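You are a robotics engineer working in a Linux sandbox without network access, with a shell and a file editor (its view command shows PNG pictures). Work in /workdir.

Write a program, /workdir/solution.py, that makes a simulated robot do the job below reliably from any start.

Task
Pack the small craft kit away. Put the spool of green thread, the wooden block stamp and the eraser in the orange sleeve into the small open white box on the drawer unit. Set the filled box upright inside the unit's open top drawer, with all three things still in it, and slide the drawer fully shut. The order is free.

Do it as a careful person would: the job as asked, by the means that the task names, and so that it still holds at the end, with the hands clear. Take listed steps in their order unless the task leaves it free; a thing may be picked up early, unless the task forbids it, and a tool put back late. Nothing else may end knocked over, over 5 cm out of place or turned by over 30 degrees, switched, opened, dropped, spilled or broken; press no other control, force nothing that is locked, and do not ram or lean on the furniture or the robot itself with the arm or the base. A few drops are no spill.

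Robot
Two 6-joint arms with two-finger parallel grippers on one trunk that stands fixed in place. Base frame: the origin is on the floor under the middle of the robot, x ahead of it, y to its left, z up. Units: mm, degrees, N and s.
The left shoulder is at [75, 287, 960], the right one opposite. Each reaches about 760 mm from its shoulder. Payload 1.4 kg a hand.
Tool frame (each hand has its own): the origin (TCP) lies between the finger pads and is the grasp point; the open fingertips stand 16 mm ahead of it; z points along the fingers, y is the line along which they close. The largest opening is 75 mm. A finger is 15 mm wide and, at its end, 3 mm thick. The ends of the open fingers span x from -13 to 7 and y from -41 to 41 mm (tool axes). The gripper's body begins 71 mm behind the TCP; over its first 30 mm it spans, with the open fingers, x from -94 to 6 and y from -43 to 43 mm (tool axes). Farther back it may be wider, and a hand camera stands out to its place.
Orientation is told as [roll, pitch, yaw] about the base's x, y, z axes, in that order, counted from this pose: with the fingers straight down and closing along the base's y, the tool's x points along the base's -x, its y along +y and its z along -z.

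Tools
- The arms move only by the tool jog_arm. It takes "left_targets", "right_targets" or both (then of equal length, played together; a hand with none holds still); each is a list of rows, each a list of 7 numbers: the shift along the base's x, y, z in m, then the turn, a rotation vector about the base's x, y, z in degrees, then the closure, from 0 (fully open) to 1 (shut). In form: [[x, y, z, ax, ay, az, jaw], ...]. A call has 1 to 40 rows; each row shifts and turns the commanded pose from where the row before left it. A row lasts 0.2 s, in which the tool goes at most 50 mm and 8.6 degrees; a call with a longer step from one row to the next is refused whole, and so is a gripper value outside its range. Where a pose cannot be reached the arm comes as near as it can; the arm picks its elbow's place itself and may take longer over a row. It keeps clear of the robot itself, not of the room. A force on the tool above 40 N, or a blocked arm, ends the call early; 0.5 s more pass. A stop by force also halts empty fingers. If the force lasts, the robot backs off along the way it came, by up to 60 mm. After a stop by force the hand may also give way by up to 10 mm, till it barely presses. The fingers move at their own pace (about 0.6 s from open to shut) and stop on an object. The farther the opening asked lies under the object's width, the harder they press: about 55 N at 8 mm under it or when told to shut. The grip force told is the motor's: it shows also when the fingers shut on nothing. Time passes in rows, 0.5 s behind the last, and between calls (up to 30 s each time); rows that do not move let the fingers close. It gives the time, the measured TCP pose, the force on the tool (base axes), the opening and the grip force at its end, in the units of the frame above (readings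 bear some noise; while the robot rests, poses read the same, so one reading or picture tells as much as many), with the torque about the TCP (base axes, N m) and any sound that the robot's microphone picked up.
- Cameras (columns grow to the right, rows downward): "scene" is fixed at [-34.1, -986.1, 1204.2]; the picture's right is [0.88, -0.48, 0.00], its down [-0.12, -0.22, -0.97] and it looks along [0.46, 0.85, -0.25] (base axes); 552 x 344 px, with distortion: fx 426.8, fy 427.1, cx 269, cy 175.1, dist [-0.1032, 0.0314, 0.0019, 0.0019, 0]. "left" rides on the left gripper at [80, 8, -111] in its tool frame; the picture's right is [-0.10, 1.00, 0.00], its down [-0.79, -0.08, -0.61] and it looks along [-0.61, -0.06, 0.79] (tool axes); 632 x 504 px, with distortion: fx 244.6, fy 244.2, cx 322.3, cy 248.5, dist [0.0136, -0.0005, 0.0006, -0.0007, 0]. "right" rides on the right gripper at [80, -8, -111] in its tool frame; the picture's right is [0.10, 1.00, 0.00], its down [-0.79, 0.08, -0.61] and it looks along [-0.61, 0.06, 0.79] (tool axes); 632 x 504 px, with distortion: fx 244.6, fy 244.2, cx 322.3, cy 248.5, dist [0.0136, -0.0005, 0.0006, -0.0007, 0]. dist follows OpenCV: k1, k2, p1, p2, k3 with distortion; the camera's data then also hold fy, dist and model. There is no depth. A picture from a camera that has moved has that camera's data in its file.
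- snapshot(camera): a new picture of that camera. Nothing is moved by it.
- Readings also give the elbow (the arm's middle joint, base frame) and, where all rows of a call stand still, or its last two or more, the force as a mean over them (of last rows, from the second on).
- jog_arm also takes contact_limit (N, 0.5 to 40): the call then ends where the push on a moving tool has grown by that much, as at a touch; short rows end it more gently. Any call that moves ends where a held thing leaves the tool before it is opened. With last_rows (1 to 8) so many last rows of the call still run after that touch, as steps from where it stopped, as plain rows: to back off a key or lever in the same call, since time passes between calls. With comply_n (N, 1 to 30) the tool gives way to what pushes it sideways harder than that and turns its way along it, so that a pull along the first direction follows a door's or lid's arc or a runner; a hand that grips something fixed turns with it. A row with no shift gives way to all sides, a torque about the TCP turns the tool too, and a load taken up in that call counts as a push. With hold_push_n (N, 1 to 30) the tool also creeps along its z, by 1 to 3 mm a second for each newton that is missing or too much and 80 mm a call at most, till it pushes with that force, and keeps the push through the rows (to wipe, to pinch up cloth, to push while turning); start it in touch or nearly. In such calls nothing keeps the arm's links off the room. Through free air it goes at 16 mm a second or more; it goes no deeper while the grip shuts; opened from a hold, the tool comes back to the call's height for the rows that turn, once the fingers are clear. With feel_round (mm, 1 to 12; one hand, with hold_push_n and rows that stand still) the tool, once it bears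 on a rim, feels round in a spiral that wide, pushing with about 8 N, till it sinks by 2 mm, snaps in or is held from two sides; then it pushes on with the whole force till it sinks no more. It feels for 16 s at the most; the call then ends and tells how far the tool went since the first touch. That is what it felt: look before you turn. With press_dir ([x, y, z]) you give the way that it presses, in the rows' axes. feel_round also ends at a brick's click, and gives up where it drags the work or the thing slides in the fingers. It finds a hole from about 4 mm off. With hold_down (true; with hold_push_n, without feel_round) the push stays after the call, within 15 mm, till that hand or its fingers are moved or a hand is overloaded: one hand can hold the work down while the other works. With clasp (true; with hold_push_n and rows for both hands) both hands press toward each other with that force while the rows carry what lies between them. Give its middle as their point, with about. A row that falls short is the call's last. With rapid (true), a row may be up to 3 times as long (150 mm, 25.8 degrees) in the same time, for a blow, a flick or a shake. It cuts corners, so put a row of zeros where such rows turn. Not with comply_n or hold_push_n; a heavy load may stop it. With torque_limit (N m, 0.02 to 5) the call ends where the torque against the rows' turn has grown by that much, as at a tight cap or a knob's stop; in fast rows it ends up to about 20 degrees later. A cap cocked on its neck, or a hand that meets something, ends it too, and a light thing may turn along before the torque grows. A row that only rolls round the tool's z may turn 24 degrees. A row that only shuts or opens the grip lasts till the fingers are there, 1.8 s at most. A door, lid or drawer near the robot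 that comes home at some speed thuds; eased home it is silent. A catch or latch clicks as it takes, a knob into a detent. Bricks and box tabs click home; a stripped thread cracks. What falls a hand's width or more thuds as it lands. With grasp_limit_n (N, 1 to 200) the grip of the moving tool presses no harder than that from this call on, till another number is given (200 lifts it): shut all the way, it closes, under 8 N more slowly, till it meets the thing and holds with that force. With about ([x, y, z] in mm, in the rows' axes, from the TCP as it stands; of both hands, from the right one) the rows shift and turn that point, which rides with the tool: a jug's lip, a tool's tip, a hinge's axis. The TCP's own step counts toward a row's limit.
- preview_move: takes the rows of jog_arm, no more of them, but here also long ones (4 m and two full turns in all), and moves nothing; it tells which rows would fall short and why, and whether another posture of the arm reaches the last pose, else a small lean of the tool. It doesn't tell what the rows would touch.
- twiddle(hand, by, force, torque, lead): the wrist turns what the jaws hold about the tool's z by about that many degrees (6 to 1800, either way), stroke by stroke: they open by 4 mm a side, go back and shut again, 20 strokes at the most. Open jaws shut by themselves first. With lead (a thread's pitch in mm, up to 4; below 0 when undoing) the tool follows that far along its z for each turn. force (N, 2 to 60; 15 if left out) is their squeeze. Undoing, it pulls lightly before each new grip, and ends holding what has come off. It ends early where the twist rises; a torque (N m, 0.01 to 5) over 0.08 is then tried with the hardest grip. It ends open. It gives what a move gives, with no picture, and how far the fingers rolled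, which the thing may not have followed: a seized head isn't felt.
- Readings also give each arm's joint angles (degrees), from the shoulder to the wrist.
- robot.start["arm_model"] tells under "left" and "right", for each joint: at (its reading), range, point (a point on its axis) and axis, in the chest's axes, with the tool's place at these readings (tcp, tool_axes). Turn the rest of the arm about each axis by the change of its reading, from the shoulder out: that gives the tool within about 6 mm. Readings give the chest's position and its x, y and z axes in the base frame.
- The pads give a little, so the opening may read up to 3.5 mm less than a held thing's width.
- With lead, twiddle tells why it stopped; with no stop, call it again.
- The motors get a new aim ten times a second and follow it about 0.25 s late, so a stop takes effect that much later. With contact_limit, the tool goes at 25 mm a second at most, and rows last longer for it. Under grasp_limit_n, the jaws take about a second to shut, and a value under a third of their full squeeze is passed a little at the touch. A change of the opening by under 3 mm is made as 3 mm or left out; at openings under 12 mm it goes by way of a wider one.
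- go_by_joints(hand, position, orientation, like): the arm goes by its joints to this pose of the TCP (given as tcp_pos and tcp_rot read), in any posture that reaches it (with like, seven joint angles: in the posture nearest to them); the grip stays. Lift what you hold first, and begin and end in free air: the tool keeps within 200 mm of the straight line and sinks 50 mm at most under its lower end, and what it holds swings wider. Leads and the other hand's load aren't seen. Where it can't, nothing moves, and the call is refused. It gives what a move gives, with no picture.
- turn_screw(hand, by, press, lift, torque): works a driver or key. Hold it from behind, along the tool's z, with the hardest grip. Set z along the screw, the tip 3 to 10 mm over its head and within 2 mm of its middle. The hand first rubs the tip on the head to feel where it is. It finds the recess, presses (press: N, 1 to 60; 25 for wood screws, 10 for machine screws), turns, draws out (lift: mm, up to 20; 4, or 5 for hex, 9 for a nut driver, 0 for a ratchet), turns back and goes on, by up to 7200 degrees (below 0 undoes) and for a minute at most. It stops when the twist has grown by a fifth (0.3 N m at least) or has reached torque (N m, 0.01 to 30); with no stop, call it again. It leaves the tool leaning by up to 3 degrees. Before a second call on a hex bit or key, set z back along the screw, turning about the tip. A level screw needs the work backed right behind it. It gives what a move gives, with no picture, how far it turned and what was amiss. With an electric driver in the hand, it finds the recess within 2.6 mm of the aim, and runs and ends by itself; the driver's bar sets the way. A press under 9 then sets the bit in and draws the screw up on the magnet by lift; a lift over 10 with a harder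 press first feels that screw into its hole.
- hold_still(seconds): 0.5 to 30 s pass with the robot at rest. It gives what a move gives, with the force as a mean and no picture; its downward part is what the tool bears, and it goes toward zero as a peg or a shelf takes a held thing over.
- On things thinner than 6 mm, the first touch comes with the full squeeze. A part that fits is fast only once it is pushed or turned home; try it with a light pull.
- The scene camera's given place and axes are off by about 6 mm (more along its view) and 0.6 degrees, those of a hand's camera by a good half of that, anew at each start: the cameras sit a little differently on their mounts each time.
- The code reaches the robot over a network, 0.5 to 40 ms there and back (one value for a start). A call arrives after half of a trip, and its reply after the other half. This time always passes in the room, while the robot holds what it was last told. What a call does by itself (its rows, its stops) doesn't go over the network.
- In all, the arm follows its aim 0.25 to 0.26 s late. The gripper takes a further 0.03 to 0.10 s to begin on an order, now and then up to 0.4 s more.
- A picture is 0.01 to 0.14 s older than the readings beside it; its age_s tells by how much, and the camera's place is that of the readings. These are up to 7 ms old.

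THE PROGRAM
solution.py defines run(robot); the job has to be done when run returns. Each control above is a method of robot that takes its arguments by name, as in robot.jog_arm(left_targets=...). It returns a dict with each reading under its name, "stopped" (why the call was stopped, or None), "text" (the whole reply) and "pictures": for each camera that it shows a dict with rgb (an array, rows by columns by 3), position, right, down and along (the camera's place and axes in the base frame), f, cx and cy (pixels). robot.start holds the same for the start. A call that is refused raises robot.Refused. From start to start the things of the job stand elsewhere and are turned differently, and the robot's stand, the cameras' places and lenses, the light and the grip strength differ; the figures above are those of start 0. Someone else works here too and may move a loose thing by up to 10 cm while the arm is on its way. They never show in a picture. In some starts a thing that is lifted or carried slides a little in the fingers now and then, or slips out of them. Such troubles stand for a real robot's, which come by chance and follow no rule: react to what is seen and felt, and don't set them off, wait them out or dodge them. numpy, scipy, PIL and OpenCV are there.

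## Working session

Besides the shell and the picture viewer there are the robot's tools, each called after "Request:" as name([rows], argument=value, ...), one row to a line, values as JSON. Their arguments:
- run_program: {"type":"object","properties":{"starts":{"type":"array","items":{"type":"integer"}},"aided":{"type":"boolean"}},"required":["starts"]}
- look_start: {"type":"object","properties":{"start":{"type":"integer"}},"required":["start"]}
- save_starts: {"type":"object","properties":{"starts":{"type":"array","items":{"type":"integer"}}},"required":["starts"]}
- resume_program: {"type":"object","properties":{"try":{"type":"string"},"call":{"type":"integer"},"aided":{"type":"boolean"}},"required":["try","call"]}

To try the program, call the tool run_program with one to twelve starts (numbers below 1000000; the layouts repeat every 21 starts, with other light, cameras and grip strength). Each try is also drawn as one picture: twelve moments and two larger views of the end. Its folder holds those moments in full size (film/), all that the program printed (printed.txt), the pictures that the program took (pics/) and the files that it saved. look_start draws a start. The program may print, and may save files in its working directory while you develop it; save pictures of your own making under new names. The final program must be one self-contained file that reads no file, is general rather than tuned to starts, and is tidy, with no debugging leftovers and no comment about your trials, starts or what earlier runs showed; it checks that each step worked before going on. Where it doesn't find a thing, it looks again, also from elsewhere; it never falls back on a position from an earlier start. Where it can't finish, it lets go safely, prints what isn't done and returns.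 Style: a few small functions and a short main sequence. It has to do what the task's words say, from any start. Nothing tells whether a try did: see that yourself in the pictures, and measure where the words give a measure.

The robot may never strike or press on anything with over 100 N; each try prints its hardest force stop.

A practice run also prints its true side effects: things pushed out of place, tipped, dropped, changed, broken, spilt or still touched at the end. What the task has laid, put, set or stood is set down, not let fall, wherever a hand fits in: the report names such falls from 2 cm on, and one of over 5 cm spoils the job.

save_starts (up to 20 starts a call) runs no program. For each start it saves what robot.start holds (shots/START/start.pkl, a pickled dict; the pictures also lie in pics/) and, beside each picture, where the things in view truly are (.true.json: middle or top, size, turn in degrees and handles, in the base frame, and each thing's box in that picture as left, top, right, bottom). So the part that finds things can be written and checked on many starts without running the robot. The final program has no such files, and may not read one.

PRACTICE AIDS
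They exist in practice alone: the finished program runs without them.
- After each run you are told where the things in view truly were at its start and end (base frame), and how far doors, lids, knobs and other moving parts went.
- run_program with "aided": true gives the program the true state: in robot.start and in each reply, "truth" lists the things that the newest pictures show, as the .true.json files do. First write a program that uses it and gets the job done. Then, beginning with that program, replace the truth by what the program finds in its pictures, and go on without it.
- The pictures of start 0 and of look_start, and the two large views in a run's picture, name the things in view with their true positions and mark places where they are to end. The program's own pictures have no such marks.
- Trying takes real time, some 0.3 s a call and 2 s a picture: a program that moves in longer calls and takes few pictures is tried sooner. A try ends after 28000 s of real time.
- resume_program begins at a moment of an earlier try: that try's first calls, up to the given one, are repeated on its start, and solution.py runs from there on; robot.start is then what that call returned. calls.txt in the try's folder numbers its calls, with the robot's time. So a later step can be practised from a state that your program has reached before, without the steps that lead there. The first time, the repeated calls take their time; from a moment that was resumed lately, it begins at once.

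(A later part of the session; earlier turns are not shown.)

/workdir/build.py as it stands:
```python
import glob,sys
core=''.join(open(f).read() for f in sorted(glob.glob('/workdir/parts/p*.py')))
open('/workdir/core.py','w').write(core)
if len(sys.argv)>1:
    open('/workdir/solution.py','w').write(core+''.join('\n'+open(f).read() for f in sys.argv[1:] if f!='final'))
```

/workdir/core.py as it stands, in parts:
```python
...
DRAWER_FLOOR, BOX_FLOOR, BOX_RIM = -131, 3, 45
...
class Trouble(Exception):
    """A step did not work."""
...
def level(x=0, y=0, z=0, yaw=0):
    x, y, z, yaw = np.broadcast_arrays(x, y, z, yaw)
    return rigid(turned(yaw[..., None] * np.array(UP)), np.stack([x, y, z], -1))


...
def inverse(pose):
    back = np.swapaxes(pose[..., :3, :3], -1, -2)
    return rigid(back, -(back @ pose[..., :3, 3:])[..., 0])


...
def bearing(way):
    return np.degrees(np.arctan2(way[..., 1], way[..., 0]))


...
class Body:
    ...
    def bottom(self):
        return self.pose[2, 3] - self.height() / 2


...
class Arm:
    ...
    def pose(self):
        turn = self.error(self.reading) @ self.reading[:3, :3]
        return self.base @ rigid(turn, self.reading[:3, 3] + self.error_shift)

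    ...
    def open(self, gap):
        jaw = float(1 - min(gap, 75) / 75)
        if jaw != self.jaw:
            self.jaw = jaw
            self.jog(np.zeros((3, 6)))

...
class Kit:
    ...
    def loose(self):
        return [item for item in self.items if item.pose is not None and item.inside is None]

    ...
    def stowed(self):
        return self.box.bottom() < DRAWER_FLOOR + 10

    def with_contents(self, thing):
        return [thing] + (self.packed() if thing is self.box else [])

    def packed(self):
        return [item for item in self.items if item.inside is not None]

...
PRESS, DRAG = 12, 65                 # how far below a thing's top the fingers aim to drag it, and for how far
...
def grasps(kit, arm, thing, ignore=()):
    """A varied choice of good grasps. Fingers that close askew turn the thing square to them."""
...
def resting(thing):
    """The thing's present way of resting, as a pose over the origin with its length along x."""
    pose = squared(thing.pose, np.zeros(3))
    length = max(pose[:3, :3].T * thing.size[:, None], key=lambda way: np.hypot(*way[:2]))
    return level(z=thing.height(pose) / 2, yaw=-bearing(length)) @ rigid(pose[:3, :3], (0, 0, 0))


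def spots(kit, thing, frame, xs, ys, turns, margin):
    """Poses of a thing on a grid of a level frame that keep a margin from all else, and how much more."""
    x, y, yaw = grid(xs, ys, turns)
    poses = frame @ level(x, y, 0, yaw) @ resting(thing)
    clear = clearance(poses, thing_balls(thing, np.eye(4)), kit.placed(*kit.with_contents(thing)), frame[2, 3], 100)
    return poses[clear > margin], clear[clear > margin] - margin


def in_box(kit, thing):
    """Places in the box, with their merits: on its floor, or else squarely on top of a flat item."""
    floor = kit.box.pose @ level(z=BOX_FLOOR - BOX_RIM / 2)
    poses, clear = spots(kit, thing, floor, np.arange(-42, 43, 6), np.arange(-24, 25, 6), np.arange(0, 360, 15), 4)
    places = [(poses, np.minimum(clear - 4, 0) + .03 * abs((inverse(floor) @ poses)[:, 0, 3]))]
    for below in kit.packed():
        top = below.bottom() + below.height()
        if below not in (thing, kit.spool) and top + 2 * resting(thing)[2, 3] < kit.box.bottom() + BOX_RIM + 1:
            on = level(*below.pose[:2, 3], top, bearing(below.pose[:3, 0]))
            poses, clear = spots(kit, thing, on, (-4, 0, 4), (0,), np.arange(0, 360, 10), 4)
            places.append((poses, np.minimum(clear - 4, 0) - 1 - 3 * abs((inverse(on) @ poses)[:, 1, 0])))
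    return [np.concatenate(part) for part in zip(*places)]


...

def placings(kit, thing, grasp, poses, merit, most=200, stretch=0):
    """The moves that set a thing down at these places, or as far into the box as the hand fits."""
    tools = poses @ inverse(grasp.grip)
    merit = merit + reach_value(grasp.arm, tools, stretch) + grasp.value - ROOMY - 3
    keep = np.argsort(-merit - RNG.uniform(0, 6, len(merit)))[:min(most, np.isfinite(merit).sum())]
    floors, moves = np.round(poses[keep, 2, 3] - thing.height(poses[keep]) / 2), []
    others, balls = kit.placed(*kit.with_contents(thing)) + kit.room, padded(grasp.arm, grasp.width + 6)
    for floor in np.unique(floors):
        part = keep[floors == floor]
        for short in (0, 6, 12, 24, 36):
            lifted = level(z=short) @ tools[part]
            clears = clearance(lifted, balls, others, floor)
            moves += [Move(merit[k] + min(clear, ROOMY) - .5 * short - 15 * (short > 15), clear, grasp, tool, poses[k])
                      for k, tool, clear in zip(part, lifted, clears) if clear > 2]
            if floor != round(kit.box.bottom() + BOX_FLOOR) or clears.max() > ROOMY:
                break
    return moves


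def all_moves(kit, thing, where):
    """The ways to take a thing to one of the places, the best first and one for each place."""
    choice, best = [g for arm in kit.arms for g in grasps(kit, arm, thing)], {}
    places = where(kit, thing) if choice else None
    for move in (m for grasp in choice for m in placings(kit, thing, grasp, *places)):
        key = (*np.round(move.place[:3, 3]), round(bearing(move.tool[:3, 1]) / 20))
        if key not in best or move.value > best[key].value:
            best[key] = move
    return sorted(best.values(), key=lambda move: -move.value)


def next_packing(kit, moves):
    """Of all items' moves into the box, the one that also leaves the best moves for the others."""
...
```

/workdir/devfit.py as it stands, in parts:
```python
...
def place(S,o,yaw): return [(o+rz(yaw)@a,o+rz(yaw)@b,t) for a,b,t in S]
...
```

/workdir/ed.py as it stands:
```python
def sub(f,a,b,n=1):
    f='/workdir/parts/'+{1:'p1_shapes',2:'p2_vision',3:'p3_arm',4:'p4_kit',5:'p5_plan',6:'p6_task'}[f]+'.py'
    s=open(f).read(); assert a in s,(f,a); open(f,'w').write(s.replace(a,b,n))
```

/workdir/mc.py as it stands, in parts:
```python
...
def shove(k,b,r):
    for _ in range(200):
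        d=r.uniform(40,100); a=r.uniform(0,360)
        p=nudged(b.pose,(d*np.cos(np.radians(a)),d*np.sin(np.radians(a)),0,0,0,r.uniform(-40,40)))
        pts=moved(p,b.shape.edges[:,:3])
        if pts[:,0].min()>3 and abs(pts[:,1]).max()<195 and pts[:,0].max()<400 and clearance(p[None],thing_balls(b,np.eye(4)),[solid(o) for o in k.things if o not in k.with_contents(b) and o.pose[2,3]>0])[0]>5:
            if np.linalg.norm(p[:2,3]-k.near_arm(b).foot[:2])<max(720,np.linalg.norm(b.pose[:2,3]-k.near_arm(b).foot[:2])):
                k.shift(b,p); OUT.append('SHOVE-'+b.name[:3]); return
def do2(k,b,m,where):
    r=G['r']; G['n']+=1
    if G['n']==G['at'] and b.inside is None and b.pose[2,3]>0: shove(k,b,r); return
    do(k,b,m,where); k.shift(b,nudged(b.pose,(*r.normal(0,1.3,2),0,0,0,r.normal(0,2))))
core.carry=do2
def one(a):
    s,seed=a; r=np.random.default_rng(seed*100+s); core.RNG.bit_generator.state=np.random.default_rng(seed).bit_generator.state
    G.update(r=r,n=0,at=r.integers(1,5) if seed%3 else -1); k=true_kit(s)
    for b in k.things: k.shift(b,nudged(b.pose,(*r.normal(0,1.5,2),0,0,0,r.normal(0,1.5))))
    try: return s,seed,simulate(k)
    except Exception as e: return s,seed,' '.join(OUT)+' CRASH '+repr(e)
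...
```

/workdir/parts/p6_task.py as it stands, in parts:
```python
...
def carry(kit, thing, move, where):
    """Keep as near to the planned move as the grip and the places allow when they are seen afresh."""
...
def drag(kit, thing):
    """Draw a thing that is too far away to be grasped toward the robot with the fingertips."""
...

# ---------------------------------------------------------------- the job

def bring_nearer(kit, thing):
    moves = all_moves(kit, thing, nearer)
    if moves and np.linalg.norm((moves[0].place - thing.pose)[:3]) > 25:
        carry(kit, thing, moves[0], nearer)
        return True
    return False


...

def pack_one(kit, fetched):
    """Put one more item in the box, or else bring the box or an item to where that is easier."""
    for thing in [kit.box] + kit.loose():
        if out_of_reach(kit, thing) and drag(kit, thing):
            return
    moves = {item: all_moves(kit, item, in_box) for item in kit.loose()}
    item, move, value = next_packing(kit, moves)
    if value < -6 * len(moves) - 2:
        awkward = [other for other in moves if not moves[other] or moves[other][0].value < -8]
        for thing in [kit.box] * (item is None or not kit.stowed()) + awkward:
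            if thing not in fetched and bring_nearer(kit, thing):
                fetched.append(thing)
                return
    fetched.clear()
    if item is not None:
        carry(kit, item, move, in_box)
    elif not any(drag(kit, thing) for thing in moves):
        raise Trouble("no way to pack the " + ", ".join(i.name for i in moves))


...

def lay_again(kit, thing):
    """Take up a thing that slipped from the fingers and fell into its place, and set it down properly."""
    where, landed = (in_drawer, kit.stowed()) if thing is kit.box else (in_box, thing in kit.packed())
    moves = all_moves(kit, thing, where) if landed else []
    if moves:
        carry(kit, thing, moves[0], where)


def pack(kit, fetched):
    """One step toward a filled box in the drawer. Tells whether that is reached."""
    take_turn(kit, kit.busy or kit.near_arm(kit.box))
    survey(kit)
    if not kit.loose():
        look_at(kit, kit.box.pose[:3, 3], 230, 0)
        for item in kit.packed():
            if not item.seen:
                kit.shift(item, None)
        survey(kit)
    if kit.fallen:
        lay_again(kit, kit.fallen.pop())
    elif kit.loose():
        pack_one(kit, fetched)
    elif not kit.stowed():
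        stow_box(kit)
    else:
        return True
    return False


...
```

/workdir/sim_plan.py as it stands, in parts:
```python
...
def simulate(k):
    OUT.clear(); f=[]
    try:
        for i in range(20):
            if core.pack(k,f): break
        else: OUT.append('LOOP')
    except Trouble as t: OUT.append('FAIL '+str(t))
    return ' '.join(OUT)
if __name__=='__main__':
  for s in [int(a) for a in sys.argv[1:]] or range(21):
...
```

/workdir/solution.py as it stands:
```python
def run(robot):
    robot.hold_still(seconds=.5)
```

```bash
sleep 200; cat /tmp/mc_out.txt | tail -1; grep -h 'LOOP\|FAIL\|CRASH' /tmp/mc_P2.txt | sed 's/ w[0-9]* / /g' | cut -c1-520; grep -h '^3 3' /tmp/mc_P1.txt
```

```text
P3 126 {'n': 582, 'drag': 30, 'tight': 30, 'poor': 41, 'd12': 5, 'drop': 1, 'fail': 0, 'first': 126} bad [(3, 3)]
5 5 spo>box[l25 g0 c8 36,0] sta>box[l40 g-0 c6 -24,12] era>box[l40 g-0 c10 st -20,11] CRASH TypeError("'NoneType' object is not subscriptable")
6 1 era>box[l5 g-6 c9 0,-24] spo>box[l50 g-1 c11 6,18] SHOVE-sta box>rer[l25 g0 c27 73,17] box>wer[l40 g-0 c13 -112,-45] sta>rer[l25 g0 c10 100,0] DRAG-sta box>rer[l45 g-0 c27 173,119] box>wer[l40 g-0 c18 -112,-45] DRAG-sta box>rer[l5 g-0 c28 113,0] box>wer[l40 g-0 c12 -112,45] sta>rer[l25 g0 c10 100,0] DRAG-sta box>rer[l40 g-0 c21 113,119] box>wer[l40 g-0 c18 -112,-45] sta>rer[l25 g0 c10 100,0] DRAG-sta box>rer[l40 g-0 c27 173,119] box>wer[l40 g-0 c13 -112,-45] LOOP
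6 4 era>box[l5 g-6 c9 -0,-24] spo>box[l55 g-1 c9 -6,18] sta>box[l30 g-4 c9 st 3,-22] CRASH TypeError("'NoneType' object is not subscriptable")
7 5 box>rer[r60 g-3 c28 73,34] box>wer[l55 g-2 c17 -136,-45] SHOVE-sta spo>rer[r55 g-1 c23 40,-152] era>box[l45 g-0 c9 6,-12] sta>rer[r65 g-1 c10 40,-43] spo>box[r40 g-0 c5 36,18] box>rer[l55 g-1 c28 73,85] box>wer[l55 g-1 c14 -112,-45] sta>rer[r45 g-0 c10 40,-152] DRAG-sta box>rer[l60 g-3 c33 73,17] box>wer[r60 g-2 c8 -112,45] sta>rer[r60 g-1 c10 40,43] DRAG-sta box>rer[r60 g-3 c33 73,-51] box>wer[r50 g-1 c19 -112,45] sta>rer[l40 g-0 c10 40,152] DRAG-sta box>rer[r55 g-2 c18 73,-17] LOOP
8 2 sta>box[r40 g-0 c6 18,0] spo>box[r55 g-1 c5 -36,-18] era>box[r45 g-0 c10 st 14,-1] CRASH TypeError("'NoneType' object is not subscriptable")
14 4 spo>box[l40 g-0 c9 36,6] sta>box[l25 g0 c9 -24,0] era>box[l25 g0 c9 st -24,1] CRASH TypeError("'NoneType' object is not subscriptable")
14 5 spo>box[l50 g-1 c9 -24,24] sta>box[l25 g0 c9 24,-6] era>box[l25 g0 c9 st 22,-7] CRASH TypeError("'NoneType' object is not subscriptable")
15 2 spo>box[l30 g0 c11 -36,-6] sta>box[l25 g0 c9 24,0] era>box[l25 g0 c9 st 20,-2] CRASH TypeError("'NoneType' object is not subscriptable")
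19 4 spo>box[l40 g-0 c9 30,12] sta>box[l30 g0 c7 -18,0] era>box[l30 g0 c10 st -16,-3] CRASH TypeError("'NoneType' object is not subscriptable")
3 3 DRAG-spo box>wer[l40 w3 g-0 c11 -112,45] spo>box[r60 w28 g-5 c7 12,6] sta>rer[r50 w32 g-4 c10 40,130] era>rer[l50 w22 g-1 c10 40,22] sta>box[l25 w32 g-1 c2 +36 -36,12] era>rer[l25 w22 g0 c10 40,152] era>box[l15 w22 g-0 c6 -36,6]
```

```bash
cd /workdir && python - <<'EOF'
from ed import sub
sub(5, '''    """Places in the box, with their merits: on its floor, or else squarely on top of a flat item."""
    floor = kit.box.pose @ level(z=BOX_FLOOR - BOX_RIM / 2)
    poses, clear = spots(kit, thing, floor, np.arange(-42, 43, 6), np.arange(-24, 25, 6), np.arange(0, 360, 15), 4)
    places = [(poses, np.minimum(clear - 4, 0) + .03 * abs((inverse(floor) @ poses)[:, 0, 3]))]
    for below in kit.packed():
        top = below.bottom() + below.height()
        if below not in (thing, kit.spool) and top + 2 * resting(thing)[2, 3] < kit.box.bottom() + BOX_RIM + 1:
            on = level(*below.pose[:2, 3], top, bearing(below.pose[:3, 0]))
            poses, clear = spots(kit, thing, on, (-4, 0, 4), (0,), np.arange(0, 360, 10), 4)
            places.append((poses, np.minimum(clear - 4, 0) - 1 - 3 * abs((inverse(on) @ poses)[:, 1, 0])))
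''', '''    """Places in the box, with their merits: on its floor, squarely on a flat item, or else anyhow on one."""
    floor, half = kit.box.pose @ level(z=BOX_FLOOR - BOX_RIM / 2), resting(thing)[2, 3]
    anywhere = np.arange(-42, 43, 6), np.arange(-24, 25, 6), np.arange(0, 360, 15)
    poses, clear = spots(kit, thing, floor, *anywhere, 4)
    places = [(poses, np.minimum(clear - 4, 0) + .03 * abs((inverse(floor) @ poses)[:, 0, 3]))]
    for below in [item for item in kit.packed() if item not in (thing, kit.spool)]:
        height = below.bottom() + below.height() - floor[2, 3]
        if BOX_FLOOR + height + 2 * half < BOX_RIM + 1:
            on = level(*below.pose[:2, 3], floor[2, 3] + height, bearing(below.pose[:3, 0]))
            poses, clear = spots(kit, thing, on, (-4, 0, 4), (0,), np.arange(0, 360, 10), 4)
            places.append((poses, np.minimum(clear - 4, 0) - 1 - 3 * abs((inverse(on) @ poses)[:, 1, 0])))
        if BOX_FLOOR + height + half < BOX_RIM - 5:
            poses, clear = spots(kit, thing, level(z=height) @ floor, *anywhere, 4)
            aside = np.linalg.norm((poses - below.pose)[:, :2, 3], axis=1)
            places.append((poses, np.minimum(clear - 4, 0) - 8 - .012 * height * aside))
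''')
s=open('parts/p6_task.py').read()
a=s.index('def bring_nearer'); b=s.index('def lay_again')
s=s[:a]+'''def bring(kit, thing, where):
    """Carry a thing to the best of these places. Tells whether there was one, other than where it is."""
    moves = all_moves(kit, thing, where)
    if moves and np.linalg.norm((moves[0].place - thing.pose)[:3]) > 25:
        carry(kit, thing, moves[0], where)
        return True
    return False


def out_of_reach(kit, thing):
    return not any(grasps(kit, arm, thing, kit.things) for arm in kit.arms)


def remedies(kit, moves, loss):
    """What may make packing easier. Where the hand fits badly into the box on the top, it is filled in the drawer."""
    fetch = [(item, nearer) for item in moves if not moves[item] or moves[item][0].value < -8]
    if kit.stowed():
        return fetch + [(kit.box, nearer)] * (not any(moves.values()))
    if max(arm.foot[0] for arm in kit.arms) < -FAR:
        return [(kit.box, in_drawer), (kit.box, nearer)] + fetch
    return [(kit.box, nearer)] + fetch + [(kit.box, in_drawer)] * (loss > 8)


def pack_one(kit, tried):
    """Put one more item in the box, or else bring the box or an item to where that is easier."""
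    for thing in [kit.box] + kit.loose():
        if out_of_reach(kit, thing) and drag(kit, thing):
            return
    moves = {item: all_moves(kit, item, in_box) for item in kit.loose()}
    item, move, value = next_packing(kit, moves)
    loss = -6 * len(moves) - 2 - value
    for thing, where in remedies(kit, moves, loss) if loss > 0 else []:
        remedy = (thing, where, kit.stowed(), len(moves))
        if remedy not in tried and bring(kit, thing, where):
            tried.append(remedy)
            return
    if item is not None:
        carry(kit, item, move, in_box)
    elif not any(drag(kit, thing) for thing in moves if thing.pose[0, 3] > DRAG + 30):
        raise Trouble("no way to pack the " + ", ".join(thing.name for thing in moves))


def stow_box(kit):
    if not (bring(kit, kit.box, in_drawer) or bring(kit, kit.box, nearer) or drag(kit, kit.box)):
        raise Trouble("no way to carry the box")


'''+s[b:]
s=s.replace('def pack(kit, fetched)','def pack(kit, tried)').replace('pack_one(kit, fetched)','pack_one(kit, tried)')
s=s.replace('''# ---------------------------------------------------------------- the job
''','''# ---------------------------------------------------------------- the job

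FAR = 500                            # from the arms to the top's front edge: beyond it the hand has to lie too flat

''')
open('parts/p6_task.py','w').write(s)
s=open('mc.py').read()
s=s.replace("if o not in k.with_contents(b) and o.pose[2,3]>0","if o not in k.with_contents(b) and o.pose is not None and o.pose[2,3]>0").replace("    try: return s,seed","    for b in k.things: b.seen=1\n    try: return s,seed")
open('mc.py','w').write(s)
EOF
python build.py; timeout 578 python mc.py - 0 6
```

```text
- 126 {'n': 344, 'drag': 30, 'tight': 19, 'poor': 16, 'd12': 5, 'drop': 4, 'fail': 52, 'first': 75} bad [(0, 0), (0, 1), (0, 2), (0, 3), (0, 4), (0, 5), (2, 1), (3, 0), (3, 1), (3, 2), (3, 3), (3, 4), (3, 5), (6, 1), (7, 1), (7, 2), (7, 4), (9, 0), (9, 1), (9, 2), (9, 3), (9, 4), (9, 5), (11, 0), (11, 1), (11, 2), (11, 3), (11, 4), (11, 5), (12, 1), (13, 0), (13, 1), (13, 2), (13, 3), (13, 4), (13, 5), (16, 0), (16, 1), (16, 2), (16, 3), (16, 4), (16, 5), (17, 0), (17, 1), (17, 2), (17, 3), (17, 4), (17, 5), (19, 2), (20, 0), (20, 1), (20, 2), (20, 3), (20, 4), (20, 5)]
```

```bash
cd /workdir && grep -h 'LOOP\|FAIL\|CRASH' /tmp/mc_-.txt | sed 's/ w[0-9]* / /g' | cut -c1-320 | awk 'NR%8==1'; grep -h '+[23][46]' /tmp/mc_-.txt | sed 's/ w[0-9]* / /g' | cut -c1-420
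```

```text
0 0  CRASH TypeError("can't multiply sequence by non-int of type 'numpy.bool'")
3 1 DRAG-spo CRASH TypeError("can't multiply sequence by non-int of type 'numpy.bool'")
9 1  CRASH TypeError("can't multiply sequence by non-int of type 'numpy.bool'")
11 3 DRAG-spo CRASH TypeError("can't multiply sequence by non-int of type 'numpy.bool'")
13 5  CRASH TypeError("can't multiply sequence by non-int of type 'numpy.bool'")
17 1  CRASH TypeError("can't multiply sequence by non-int of type 'numpy.bool'")
20 2  CRASH TypeError("can't multiply sequence by non-int of type 'numpy.bool'")
7 1 SHOVE-box sta>rer[r60 g-3 c10 40,-109] era>rer[l60 g-1 c10 40,152] spo>box[r60 g-1 c8 +12 -18,-0] box>wer[l55 g-5 c18 -136,-45] sta>rer[r40 g-0 c10 40,-152] era>rer[r65 g-3 c10 40,-87] era>box[r35 g-3 c3 +36 24,0] box>rer[l55 g-4 c33 73,34] box>wer[l55 g-3 c18 -136,-45] FAIL no way to pack the stamp
7 2 box>rer[r60 g-2 c28 73,34] sta>rer[r65 g-2 c10 40,-109] era>rer[l45 g-0 c10 40,152] sta>box[r60 g-6 c2 +12 12,12] box>wer[r55 g-3 c17 -124,45] spo>rer[r60 g-1 c26 40,65] era>box[l35 g-2 c9 16,11] spo>rer[l50 g-1 c25 40,152] spo>box[l50 g-1 c5 +24 36,-24]
7 4 SHOVE-box sta>rer[r65 g-2 c10 40,-65] era>rer[l45 g-0 c10 40,152] sta>box[r60 g-2 c2 +12 12,12] box>wer[r55 g-4 c22 -136,60] era>box[l40 g-0 c9 16,11] spo>rer[r60 g-1 c26 40,87] spo>box[r65 g-1 c9 +24 -36,-12]
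12 1 DRAG-box DRAG-spo SHOVE-box sta>rer[l60 g-1 c10 40,-22] era>rer[l40 g-6 c10 40,152] spo>rer[r55 g-1 c17 40,87] spo>box[l55 g-1 c8 +6 -18,-6] box>wer[l55 g-8 c10 -112,-45] sta>rer[r65 g-1 c10 40,-152] era>rer[r60 g-1 c10 40,-87] sta>box[r25 g-1 c8 +36 24,-12] era>rer[r30 g0 c10 40,-152] era>box[r25 g0 c6 23,-9]
```

```bash
cd /workdir && python - <<'EOF'
from ed import sub
sub(6, '''(kit.box, in_drawer)] * (loss > 8)''', '''(kit.box, in_drawer)] * int(loss > 8)''')
sub(5, '''    for move in (m for grasp in choice for m in placings(kit, thing, grasp, *places)):
        key = (*np.round(move.place[:3, 3]), round(bearing(move.tool[:3, 1]) / 20))
        if key not in best or move.value > best[key].value:
            best[key] = move
''', '''    for most in (200, 1500):
        for move in (m for grasp in choice for m in placings(kit, thing, grasp, *places, most)):
            key = (*np.round(move.place[:3, 3]), round(bearing(move.tool[:3, 1]) / 20))
            if key not in best or move.value > best[key].value:
                best[key] = move
        if any(move.value > -12 for move in best.values()):
            break
''')
sub(5, "merit, most=200, stretch=0)", "merit, most, stretch=0)")
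s=open('mc.py').read()
s=s.replace("shove(k,b,r); return\n","shove(k,b,r); raise Trouble('moved')\n")
open('mc.py','w').write(s)
s=open('sim_plan.py').read()
s=s.replace("""            if core.pack(k,f): break
""","""            try:
                if core.pack(k,f): break
            except Trouble as t:
                if str(t)!='moved': raise
""")
open('sim_plan.py','w').write(s)
EOF
python build.py; (python mc.py - 0 6 > /tmp/mc_out.txt 2>&1 &); sleep 578; cat /tmp/mc_out.txt
```

```text
- 126 {'n': 620, 'drag': 30, 'tight': 33, 'poor': 49, 'd12': 5, 'drop': 0, 'fail': 0, 'first': 39} bad []
```

```bash
for i in $(seq 57); do [ -s /tmp/mc_out.txt ] && break; sleep 10; done; cat /tmp/mc_out.txt; grep -h '+[23][46]\|LOOP\|FAIL\|CRASH' /tmp/mc_-.txt | sed 's/ w[0-9]* / /g' | cut -c1-420
```

```text
- 126 {'n': 620, 'drag': 30, 'tight': 33, 'poor': 49, 'd12': 5, 'drop': 0, 'fail': 0, 'first': 39} bad []
```

```bash
cd /workdir && python build.py debug.py && python -c "import solution"; rm -f log.txt
```

```text
(no output)
```

Request:
run_program(starts=[211,214,217,222,235,238,243,259], aided=true)

```text
start 211: the program ran to its end; ended at 283 s after 165 calls; force stops 0; side effects: none; picture: runs/027_start211/film.png
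truly, at the start (base frame, mm): thread spool middle [684.0, -128.0, 801.0], turned 43.0 degrees; storage box middle [708.0, 14.0, 802.0], turned -7.0 degrees; wood block stamp middle [612.0, -110.0, 793.0], turned 28.0 degrees; eraser middle [696.0, 168.0, 786.0], turned 136.0 degrees; top craft drawer unit drawer inside top [541.0, 20.0, 649.0], turned -90.0 degrees; top craft drawer unit drawer middle [458.0, 20.0, 680.0], slid to 240.0 (shut 0.0, open 335.0); punch plunger middle [459.0, -330.0, 800.0], slid to -0.0 (shut 0.0, open 16.0); punch lever middle [491.0, -330.0, 808.0], turned to -9.0 degrees (shut -9.0, open 2.0); orange card strip middle [475.0, -540.0, 760.0], its own corners [[407.0, -569.0, 760.0], [547.0, -556.0, 760.0], [543.0, -511.0, 760.0], [403.0, -524.0, 760.0]], 100% lying open; circle punch middle [491.0, -330.0, 784.0], turned -90.0 degrees; brown kraft card middle [485.0, -665.0, 760.0], its own corners [[408.0, -714.0, 760.0], [556.0, -721.0, 760.0], [562.0, -616.0, 760.0], [414.0, -609.0, 760.0]], 100% lying open; press crank middle [649.0, -485.0, 863.0], turned to 0.0 degrees (shut 0.0, open 360.0)
truly, at the end (base frame, mm): thread spool middle [689.0, 3.0, 674.0], turned 178.0 degrees; storage box middle [701.0, -29.0, 671.0], turned -91.0 degrees; wood block stamp middle [715.0, -50.0, 666.0], turned -62.0 degrees; eraser middle [717.0, -46.0, 686.0], turned 120.0 degrees; top craft drawer unit drawer middle [698.0, 20.0, 680.0], slid to -0.0 (shut 0.0, open 335.0); punch plunger middle [459.0, -330.0, 800.0], slid to -0.0 (shut 0.0, open 16.0); punch lever middle [491.0, -330.0, 808.0], turned to -9.0 degrees (shut -9.0, open 2.0); circle punch middle [491.0, -330.0, 784.0], turned -90.0 degrees; orange card strip middle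 [475.0, -540.0, 760.0], its own corners [[407.0, -569.0, 760.0], [547.0, -556.0, 760.0], [543.0, -511.0, 760.0], [403.0, -524.0, 760.0]], 100% lying open
truly, parts that move: top craft drawer unit drawer slides from 0 (shut) to 335 (open) mm: 240 at the start, -0 to 240 on the way, -0 at the end; punch plunger slides from 0 (shut) to 16 (open) mm: -0 at the start, -0 to -0 on the way, -0 at the end; punch lever turns from -9 (shut) to 2 (open) degrees: -9 at the start, -9 to -9 on the way, -9 at the end; press crank turns from 0 (shut) to 360 (open) degrees: 0 at the start, 0 to 0 on the way, 0 at the end; second craft drawer unit drawer slides from 0 (shut) to 335 (open) mm: 0 at the start, 0 to 0 on the way, 0 at the end; third craft drawer unit drawer slides from 0 (shut) to 335 (open) mm: 0 at the start, 0 to 0 on the way, 0 at the end; fourth craft drawer unit drawer slides from 0 (shut) to 335 (open) mm: 0 at the start, 0 to 0 on the way, 0 at the end; press roller turns from 0 (shut) to 360 (open) degrees: 0 at the start, 0 to 0 on the way, 0 at the end
The kit is packed away.

start 214: the program ran to its end; ended at 366 s after 214 calls; force stops 0; side effects: none; picture: runs/027_start214/film.png
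truly, at the start (base frame, mm): thread spool middle [709.0, -176.0, 801.0], turned 94.0 degrees; storage box middle [678.0, -19.0, 802.0], turned -137.0 degrees; wood block stamp middle [616.0, -177.0, 793.0], turned 100.0 degrees; eraser middle [730.0, 96.0, 786.0], turned 169.0 degrees; top craft drawer unit drawer inside top [541.0, -30.0, 649.0], turned -90.0 degrees; top craft drawer unit drawer middle [458.0, -30.0, 680.0], slid to 240.0 (shut 0.0, open 335.0); punch plunger middle [459.0, -380.0, 800.0], slid to -0.0 (shut 0.0, open 16.0); punch lever middle [491.0, -380.0, 808.0], turned to -9.0 degrees (shut -9.0, open 2.0); circle punch middle [491.0, -380.0, 784.0], turned -90.0 degrees
truly, at the end (base frame, mm): thread spool middle [736.0, 34.0, 674.0], turned 165.0 degrees; storage box middle [723.0, 0.0, 671.0], turned -90.0 degrees; wood block stamp middle [730.0, -26.0, 666.0], turned -90.0 degrees; eraser middle [727.0, -19.0, 686.0], turned 129.0 degrees; top craft drawer unit drawer middle [698.0, -30.0, 680.0], slid to -0.0 (shut 0.0, open 335.0); punch plunger middle [459.0, -380.0, 800.0], slid to -0.0 (shut 0.0, open 16.0); punch lever middle [491.0, -380.0, 808.0], turned to -9.0 degrees (shut -9.0, open 2.0); circle punch middle [491.0, -380.0, 784.0], turned -90.0 degrees
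truly, parts that move: top craft drawer unit drawer slides from 0 (shut) to 335 (open) mm: 240 at the start, -0 to 240 on the way, -0 at the end; punch plunger slides from 0 (shut) to 16 (open) mm: -0 at the start, -0 to -0 on the way, -0 at the end; punch lever turns from -9 (shut) to 2 (open) degrees: -9 at the start, -9 to -9 on the way, -9 at the end; second craft drawer unit drawer slides from 0 (shut) to 335 (open) mm: 0 at the start, 0 to 0 on the way, 0 at the end; third craft drawer unit drawer slides from 0 (shut) to 335 (open) mm: 0 at the start, 0 to 0 on the way, 0 at the end; press crank turns from 0 (shut) to 360 (open) degrees: 0 at the start, 0 to 0 on the way, 0 at the end; press roller turns from 0 (shut) to 360 (open) degrees: 0 at the start, 0 to 0 on the way, 0 at the end; stapler arm turns from 0 (shut) to 9 (open) degrees: -0 at the start, -0 to -0 on the way, -0 at the end
Starting afresh: the eraser lies elsewhere now
The kit is packed away.

start 217: the program ran to its end; ended at 802 s after 547 calls; force stops 1, the hardest at 40 N; side effects: eraser was let fall 4 cm into its place; picture: runs/027_start217/film.png
truly, at the start (base frame, mm): thread spool middle [734.0, -218.0, 801.0], turned -173.0 degrees; storage box middle [707.0, -48.0, 802.0], turned -6.0 degrees; wood block stamp middle [734.0, -148.0, 793.0], turned 160.0 degrees; eraser middle [683.0, 158.0, 786.0], turned -176.0 degrees; top craft drawer unit drawer inside top [591.0, -30.0, 649.0], turned -90.0 degrees; top craft drawer unit drawer middle [508.0, -30.0, 680.0], slid to 240.0 (shut 0.0, open 335.0); punch plunger middle [509.0, -380.0, 800.0], slid to -0.0 (shut 0.0, open 16.0); punch lever middle [541.0, -380.0, 808.0], turned to -9.0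 degrees (shut -9.0, open 2.0); circle punch middle [541.0, -380.0, 784.0], turned -90.0 degrees
truly, at the end (base frame, mm): thread spool middle [506.0, 28.0, 674.0], turned -77.0 degrees; storage box middle [508.0, 17.0, 671.0], turned 91.0 degrees; wood block stamp middle [666.0, 129.0, 793.0], turned 149.0 degrees; eraser middle [510.0, -5.0, 659.0], turned -147.0 degrees; top craft drawer unit drawer inside top [591.0, -30.0, 649.0], turned -90.0 degrees; top craft drawer unit drawer middle [508.0, -30.0, 680.0], slid to 240.0 (shut 0.0, open 335.0); punch lever middle [541.0, -380.0, 808.0], turned to -9.0 degrees (shut -9.0, open 2.0); circle punch middle [541.0, -380.0, 784.0], turned -90.0 degrees
truly, parts that move: top craft drawer unit drawer slides from 0 (shut) to 335 (open) mm: 240 at the start, 240 to 240 on the way, 240 at the end; punch plunger slides from 0 (shut) to 16 (open) mm: -0 at the start, -0 to -0 on the way, -0 at the end; punch lever turns from -9 (shut) to 2 (open) degrees: -9 at the start, -9 to -9 on the way, -9 at the end; press crank turns from 0 (shut) to 360 (open) degrees: 0 at the start, 0 to 0 on the way, 0 at the end; press roller turns from 0 (shut) to 360 (open) degrees: 0 at the start, 0 to 0 on the way, 0 at the end; stapler arm turns from 0 (shut) to 9 (open) degrees: -0 at the start, -0 to -0 on the way, -0 at the end; second craft drawer unit drawer slides from 0 (shut) to 335 (open) mm: 0 at the start, 0 to 0 on the way, 0 at the end; third craft drawer unit drawer slides from 0 (shut) to 335 (open) mm: 0 at the start, 0 to 0 on the way, 0 at the end
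Starting afresh: the left arm stopped: stopped in row 2 (left hand): the force on the tool passed its limit at 40 N (the readings are from after the stop); the commanded pose is now the measured one
Starting afresh: no room for the eraser
Starting afresh: no room for the stamp
Starting afresh: no room for the stamp
Starting afresh: no way to pack the stamp
Starting afresh: no way to pack the stamp
Starting afresh: no way to pack the stamp
Starting afresh: no way to pack the stamp
Starting afresh: no way to pack the stamp
Starting afresh: no way to pack the stamp
Starting afresh: no way to pack the stamp
Starting afresh: no way to pack the stamp
Starting afresh: no way to pack the stamp
Starting afresh: no way to pack the stamp
Starting afresh: no way to pack the stamp
Stopped: too many attempts
Not done: the filled box is not in the drawer; the drawer is not shut

start 222: the program ran to its end; ended at 448 s after 273 calls; force stops 1, the hardest at 40 N; side effects: none; picture: runs/027_start222/film.png
truly, at the start (base frame, mm): thread spool middle [766.0, -74.0, 801.0], turned -90.0 degrees; storage box middle [785.0, 52.0, 802.0], turned -41.0 degrees; wood block stamp middle [606.0, -146.0, 793.0], turned -30.0 degrees; eraser middle [631.0, 60.0, 786.0], turned -119.0 degrees; top craft drawer unit drawer inside top [541.0, -30.0, 649.0], turned -90.0 degrees; top craft drawer unit drawer middle [458.0, -30.0, 680.0], slid to 240.0 (shut 0.0, open 335.0); punch plunger middle [459.0, -380.0, 800.0], slid to -0.0 (shut 0.0, open 16.0); punch lever middle [491.0, -380.0, 808.0], turned to -9.0 degrees (shut -9.0, open 2.0); circle punch middle [491.0, -380.0, 784.0], turned -90.0 degrees
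truly, at the end (base frame, mm): storage box middle [717.0, -79.0, 671.0], turned -104.0 degrees; wood block stamp middle [723.0, -62.0, 666.0], turned -73.0 degrees; top craft drawer unit drawer middle [698.0, -30.0, 680.0], slid to -0.0 (shut 0.0, open 335.0); punch plunger middle [459.0, -380.0, 800.0], slid to -0.0 (shut 0.0, open 16.0); punch lever middle [491.0, -380.0, 808.0], turned to -9.0 degrees (shut -9.0, open 2.0); circle punch middle [491.0, -380.0, 784.0], turned -90.0 degrees
truly, parts that move: top craft drawer unit drawer slides from 0 (shut) to 335 (open) mm: 240 at the start, 0 to 240 on the way, -0 at the end; punch plunger slides from 0 (shut) to 16 (open) mm: -0 at the start, -0 to -0 on the way, -0 at the end; punch lever turns from -9 (shut) to 2 (open) degrees: -9 at the start, -9 to -9 on the way, -9 at the end; stapler arm turns from 0 (shut) to 9 (open) degrees: -0 at the start, -0 to -0 on the way, -0 at the end; press roller turns from 0 (shut) to 360 (open) degrees: 0 at the start, 0 to 0 on the way, 0 at the end; press crank turns from 0 (shut) to 360 (open) degrees: 0 at the start, 0 to 0 on the way, 0 at the end
Starting afresh: the spool lies elsewhere now
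Starting afresh: the right arm stopped: stopped in row 2 (right hand): the force on the tool passed its limit at 40 N (the readings are from after the stop); the commanded pose is now the measured one
The kit is packed away.

start 235: the program ran to its end; ended at 382 s after 235 calls; force stops 1, the hardest at 40 N; side effects: none; picture: runs/027_start235/film.png
truly, at the start (base frame, mm): thread spool middle [709.0, -176.0, 801.0], turned 94.0 degrees; storage box middle [678.0, -19.0, 802.0], turned -137.0 degrees; wood block stamp middle [616.0, -177.0, 793.0], turned 100.0 degrees; eraser middle [730.0, 96.0, 786.0], turned 169.0 degrees; top craft drawer unit drawer inside top [541.0, -30.0, 649.0], turned -90.0 degrees; top craft drawer unit drawer middle [458.0, -30.0, 680.0], slid to 240.0 (shut 0.0, open 335.0); punch plunger middle [459.0, -380.0, 800.0], slid to -0.0 (shut 0.0, open 16.0); punch lever middle [491.0, -380.0, 808.0], turned to -9.0 degrees (shut -9.0, open 2.0); circle punch middle [491.0, -380.0, 784.0], turned -90.0 degrees
truly, at the end (base frame, mm): storage box middle [706.0, 10.0, 671.0], turned -61.0 degrees; wood block stamp middle [688.0, 38.0, 666.0], turned -153.0 degrees; eraser middle [690.0, 38.0, 686.0], turned 45.0 degrees; top craft drawer unit drawer middle [698.0, -30.0, 680.0], slid to -0.0 (shut 0.0, open 335.0); punch plunger middle [459.0, -380.0, 800.0], slid to -0.0 (shut 0.0, open 16.0); punch lever middle [491.0, -380.0, 808.0], turned to -9.0 degrees (shut -9.0, open 2.0); circle punch middle [491.0, -380.0, 784.0], turned -90.0 degrees; orange card strip middle [475.0, -590.0, 760.0], its own corners [[407.0, -619.0, 760.0], [547.0, -606.0, 760.0], [543.0, -562.0, 760.0], [403.0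, -574.0, 760.0]], 100% lying open
truly, parts that move: top craft drawer unit drawer slides from 0 (shut) to 335 (open) mm: 240 at the start, 0 to 240 on the way, -0 at the end; punch plunger slides from 0 (shut) to 16 (open) mm: -0 at the start, -0 to -0 on the way, -0 at the end; punch lever turns from -9 (shut) to 2 (open) degrees: -9 at the start, -9 to -9 on the way, -9 at the end; press roller turns from 0 (shut) to 360 (open) degrees: 0 at the start, 0 to 0 on the way, 0 at the end; stapler arm turns from 0 (shut) to 9 (open) degrees: -0 at the start, -0 to -0 on the way, -0 at the end; second craft drawer unit drawer slides from 0 (shut) to 335 (open) mm: 0 at the start, 0 to 0 on the way, 0 at the end; third craft drawer unit drawer slides from 0 (shut) to 335 (open) mm: 0 at the start, 0 to 0 on the way, 0 at the end
Starting afresh: the right arm stopped: stopped in row 2 (right hand): the force on the tool passed its limit at 40 N (the readings are from after the stop); the commanded pose is now the measured one
The kit is packed away.

start 238: the program ran to its end; ended at 1008 s after 575 calls; force stops 0; side effects: none; picture: runs/027_start238/film.png
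truly, at the start (base frame, mm): thread spool middle [734.0, -218.0, 801.0], turned -173.0 degrees; storage box middle [707.0, -48.0, 802.0], turned -6.0 degrees; wood block stamp middle [734.0, -148.0, 793.0], turned 160.0 degrees; eraser middle [683.0, 158.0, 786.0], turned -176.0 degrees; top craft drawer unit drawer inside top [591.0, -30.0, 649.0], turned -90.0 degrees; top craft drawer unit drawer middle [508.0, -30.0, 680.0], slid to 240.0 (shut 0.0, open 335.0); punch plunger middle [509.0, -380.0, 800.0], slid to -0.0 (shut 0.0, open 16.0); punch lever middle [541.0, -380.0, 808.0], turned to -9.0 degrees (shut -9.0, open 2.0); orange card strip middle [525.0, -590.0, 760.0], its own corners [[457.0, -619.0, 760.0], [597.0, -606.0, 760.0], [593.0, -561.0, 760.0], [453.0, -574.0, 760.0]], 100% lying open; circle punch middle [541.0, -380.0, 784.0], turned -90.0 degrees; brown kraft card middle [535.0, -715.0, 760.0], its own corners [[458.0, -764.0, 760.0], [606.0, -771.0, 760.0], [612.0, -666.0, 760.0], [464.0, -659.0, 760.0]], 100% lying open
truly, at the end (base frame, mm): thread spool middle [505.0, 50.0, 674.0], turned -78.0 degrees; storage box middle [505.0, 17.0, 671.0], turned 90.0 degrees; wood block stamp middle [820.0, -158.0, 793.0], turned 155.0 degrees; eraser middle [667.0, 125.0, 786.0], turned 149.0 degrees; top craft drawer unit drawer inside top [591.0, -30.0, 649.0], turned -90.0 degrees; top craft drawer unit drawer middle [508.0, -30.0, 680.0], slid to 240.0 (shut 0.0, open 335.0); punch lever middle [541.0, -380.0, 808.0], turned to -9.0 degrees (shut -9.0, open 2.0); circle punch middle [541.0, -380.0, 784.0], turned -90.0 degrees; punch plunger middle [509.0, -380.0, 800.0], slid to -0.0 (shut 0.0, open 16.0); press crank middle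 [699.0, -535.0, 863.0], turned to 0.0 degrees (shut 0.0, open 360.0); press roller middle [825.0, -535.0, 831.0], turned to 0.0 degrees (shut 0.0, open 360.0); embossing press middle [825.0, -535.0, 819.0], turned -90.0 degrees; stapler arm middle [1000.0, -471.0, 801.0], turned to -0.0 degrees (shut 0.0, open 9.0)
truly, parts that move: top craft drawer unit drawer slides from 0 (shut) to 335 (open) mm: 240 at the start, 240 to 240 on the way, 240 at the end; punch plunger slides from 0 (shut) to 16 (open) mm: -0 at the start, -0 to -0 on the way, -0 at the end; punch lever turns from -9 (shut) to 2 (open) degrees: -9 at the start, -9 to -9 on the way, -9 at the end; press crank turns from 0 (shut) to 360 (open) degrees: 0 at the start, 0 to 0 on the way, 0 at the end; press roller turns from 0 (shut) to 360 (open) degrees: 0 at the start, 0 to 0 on the way, 0 at the end; stapler arm turns from 0 (shut) to 9 (open) degrees: -0 at the start, -0 to -0 on the way, -0 at the end; second craft drawer unit drawer slides from 0 (shut) to 335 (open) mm: 0 at the start, 0 to 0 on the way, 0 at the end; embossing folder cover turns from 0 (shut) to 99 (open) degrees: -0 at the start, -0 to -0 on the way, -0 at the end
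Starting afresh: the stamp lies elsewhere now
Starting afresh: something is in the right hand's way
Starting afresh: something is in the right hand's way
Stopped: too many attempts
Not done: the filled box is not in the drawer; the drawer is not shut

start 243: the program ran to its end; ended at 467 s after 284 calls; force stops 1, the hardest at 40 N; side effects: none; picture: runs/027_start243/film.png
truly, at the start (base frame, mm): thread spool middle [766.0, -74.0, 801.0], turned -90.0 degrees; storage box middle [785.0, 52.0, 802.0], turned -41.0 degrees; wood block stamp middle [606.0, -146.0, 793.0], turned -30.0 degrees; eraser middle [631.0, 60.0, 786.0], turned -119.0 degrees; top craft drawer unit drawer inside top [541.0, -30.0, 649.0], turned -90.0 degrees; top craft drawer unit drawer middle [458.0, -30.0, 680.0], slid to 240.0 (shut 0.0, open 335.0); punch plunger middle [459.0, -380.0, 800.0], slid to -0.0 (shut 0.0, open 16.0); punch lever middle [491.0, -380.0, 808.0], turned to -9.0 degrees (shut -9.0, open 2.0); circle punch middle [491.0, -380.0, 784.0], turned -90.0 degrees
truly, at the end (base frame, mm): thread spool middle [700.0, -117.0, 674.0], turned -170.0 degrees; storage box middle [693.0, -87.0, 671.0], turned -107.0 degrees; wood block stamp middle [704.0, -72.0, 666.0], turned -81.0 degrees; eraser middle [701.0, -62.0, 686.0], turned -145.0 degrees; top craft drawer unit drawer middle [698.0, -30.0, 680.0], slid to -0.0 (shut 0.0, open 335.0); punch plunger middle [459.0, -380.0, 800.0], slid to -0.0 (shut 0.0, open 16.0); punch lever middle [491.0, -380.0, 808.0], turned to -9.0 degrees (shut -9.0, open 2.0); circle punch middle [491.0, -380.0, 784.0], turned -90.0 degrees; orange card strip middle [475.0, -590.0, 760.0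], its own corners [[407.0, -619.0, 760.0], [547.0, -606.0, 760.0], [543.0, -562.0, 760.0], [403.0, -574.0, 760.0]], 100% lying open
truly, parts that move: top craft drawer unit drawer slides from 0 (shut) to 335 (open) mm: 240 at the start, -0 to 240 on the way, -0 at the end; punch plunger slides from 0 (shut) to 16 (open) mm: -0 at the start, -0 to -0 on the way, -0 at the end; punch lever turns from -9 (shut) to 2 (open) degrees: -9 at the start, -9 to -9 on the way, -9 at the end; stapler arm turns from 0 (shut) to 9 (open) degrees: -0 at the start, -0 to -0 on the way, -0 at the end; press crank turns from 0 (shut) to 360 (open) degrees: 0 at the start, 0 to 0 on the way, 0 at the end; press roller turns from 0 (shut) to 360 (open) degrees: 0 at the start, 0 to 0 on the way, 0 at the end; second craft drawer unit drawer slides from 0 (shut) to 335 (open) mm: 0 at the start, 0 to 0 on the way, 0 at the end
Starting afresh: the right arm stopped: stopped in row 2 (right hand): the force on the tool passed its limit at 40 N (the readings are from after the stop); the commanded pose is now the measured one
The kit is packed away.

start 259: the program ran to its end; ended at 516 s after 316 calls; force stops 1, the hardest at 40 N; side effects: thread spool was let fall 3 cm into its place; picture: runs/027_start259/film.png
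truly, at the start (base frame, mm): thread spool middle [734.0, -218.0, 801.0], turned -173.0 degrees; storage box middle [707.0, -48.0, 802.0], turned -6.0 degrees; wood block stamp middle [734.0, -148.0, 793.0], turned 160.0 degrees; eraser middle [683.0, 158.0, 786.0], turned -176.0 degrees; top craft drawer unit drawer inside top [591.0, -30.0, 649.0], turned -90.0 degrees; top craft drawer unit drawer middle [508.0, -30.0, 680.0], slid to 240.0 (shut 0.0, open 335.0); punch plunger middle [509.0, -380.0, 800.0], slid to -0.0 (shut 0.0, open 16.0); punch lever middle [541.0, -380.0, 808.0], turned to -9.0 degrees (shut -9.0, open 2.0); circle punch middle [541.0, -380.0, 784.0], turned -90.0 degrees
truly, at the end (base frame, mm): thread spool middle [727.0, -1.0, 674.0], turned -171.0 degrees; storage box middle [739.0, 33.0, 671.0], turned 89.0 degrees; wood block stamp middle [737.0, 54.0, 666.0], turned 87.0 degrees; eraser middle [731.0, 53.0, 686.0], turned -91.0 degrees; top craft drawer unit drawer middle [748.0, -30.0, 680.0], slid to -0.0 (shut 0.0, open 335.0); punch plunger middle [509.0, -380.0, 800.0], slid to -0.0 (shut 0.0, open 16.0); punch lever middle [541.0, -380.0, 808.0], turned to -9.0 degrees (shut -9.0, open 2.0); circle punch middle [541.0, -380.0, 784.0], turned -90.0 degrees
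truly, parts that move: top craft drawer unit drawer slides from 0 (shut) to 335 (open) mm: 240 at the start, -0 to 240 on the way, -0 at the end; punch plunger slides from 0 (shut) to 16 (open) mm: -0 at the start, -0 to -0 on the way, -0 at the end; punch lever turns from -9 (shut) to 2 (open) degrees: -9 at the start, -9 to -9 on the way, -9 at the end; second craft drawer unit drawer slides from 0 (shut) to 335 (open) mm: 0 at the start, 0 to 0 on the way, 0 at the end; press crank turns from 0 (shut) to 360 (open) degrees: 0 at the start, 0 to 0 on the way, 0 at the end; press roller turns from 0 (shut) to 360 (open) degrees: 0 at the start, 0 to 0 on the way, 0 at the end; stapler arm turns from 0 (shut) to 9 (open) degrees: -0 at the start, -0 to -0 on the way, -0 at the end; embossing folder cover turns from 0 (shut) to 99 (open) degrees: -0 at the start, -0 to -0 on the way, -0 at the end
Starting afresh: the left arm stopped: stopped in row 2 (left hand): the force on the tool passed its limit at 40 N (the readings are from after the stop); the commanded pose is now the measured one
Starting afresh: the spool lies elsewhere now
The kit is packed away.
```

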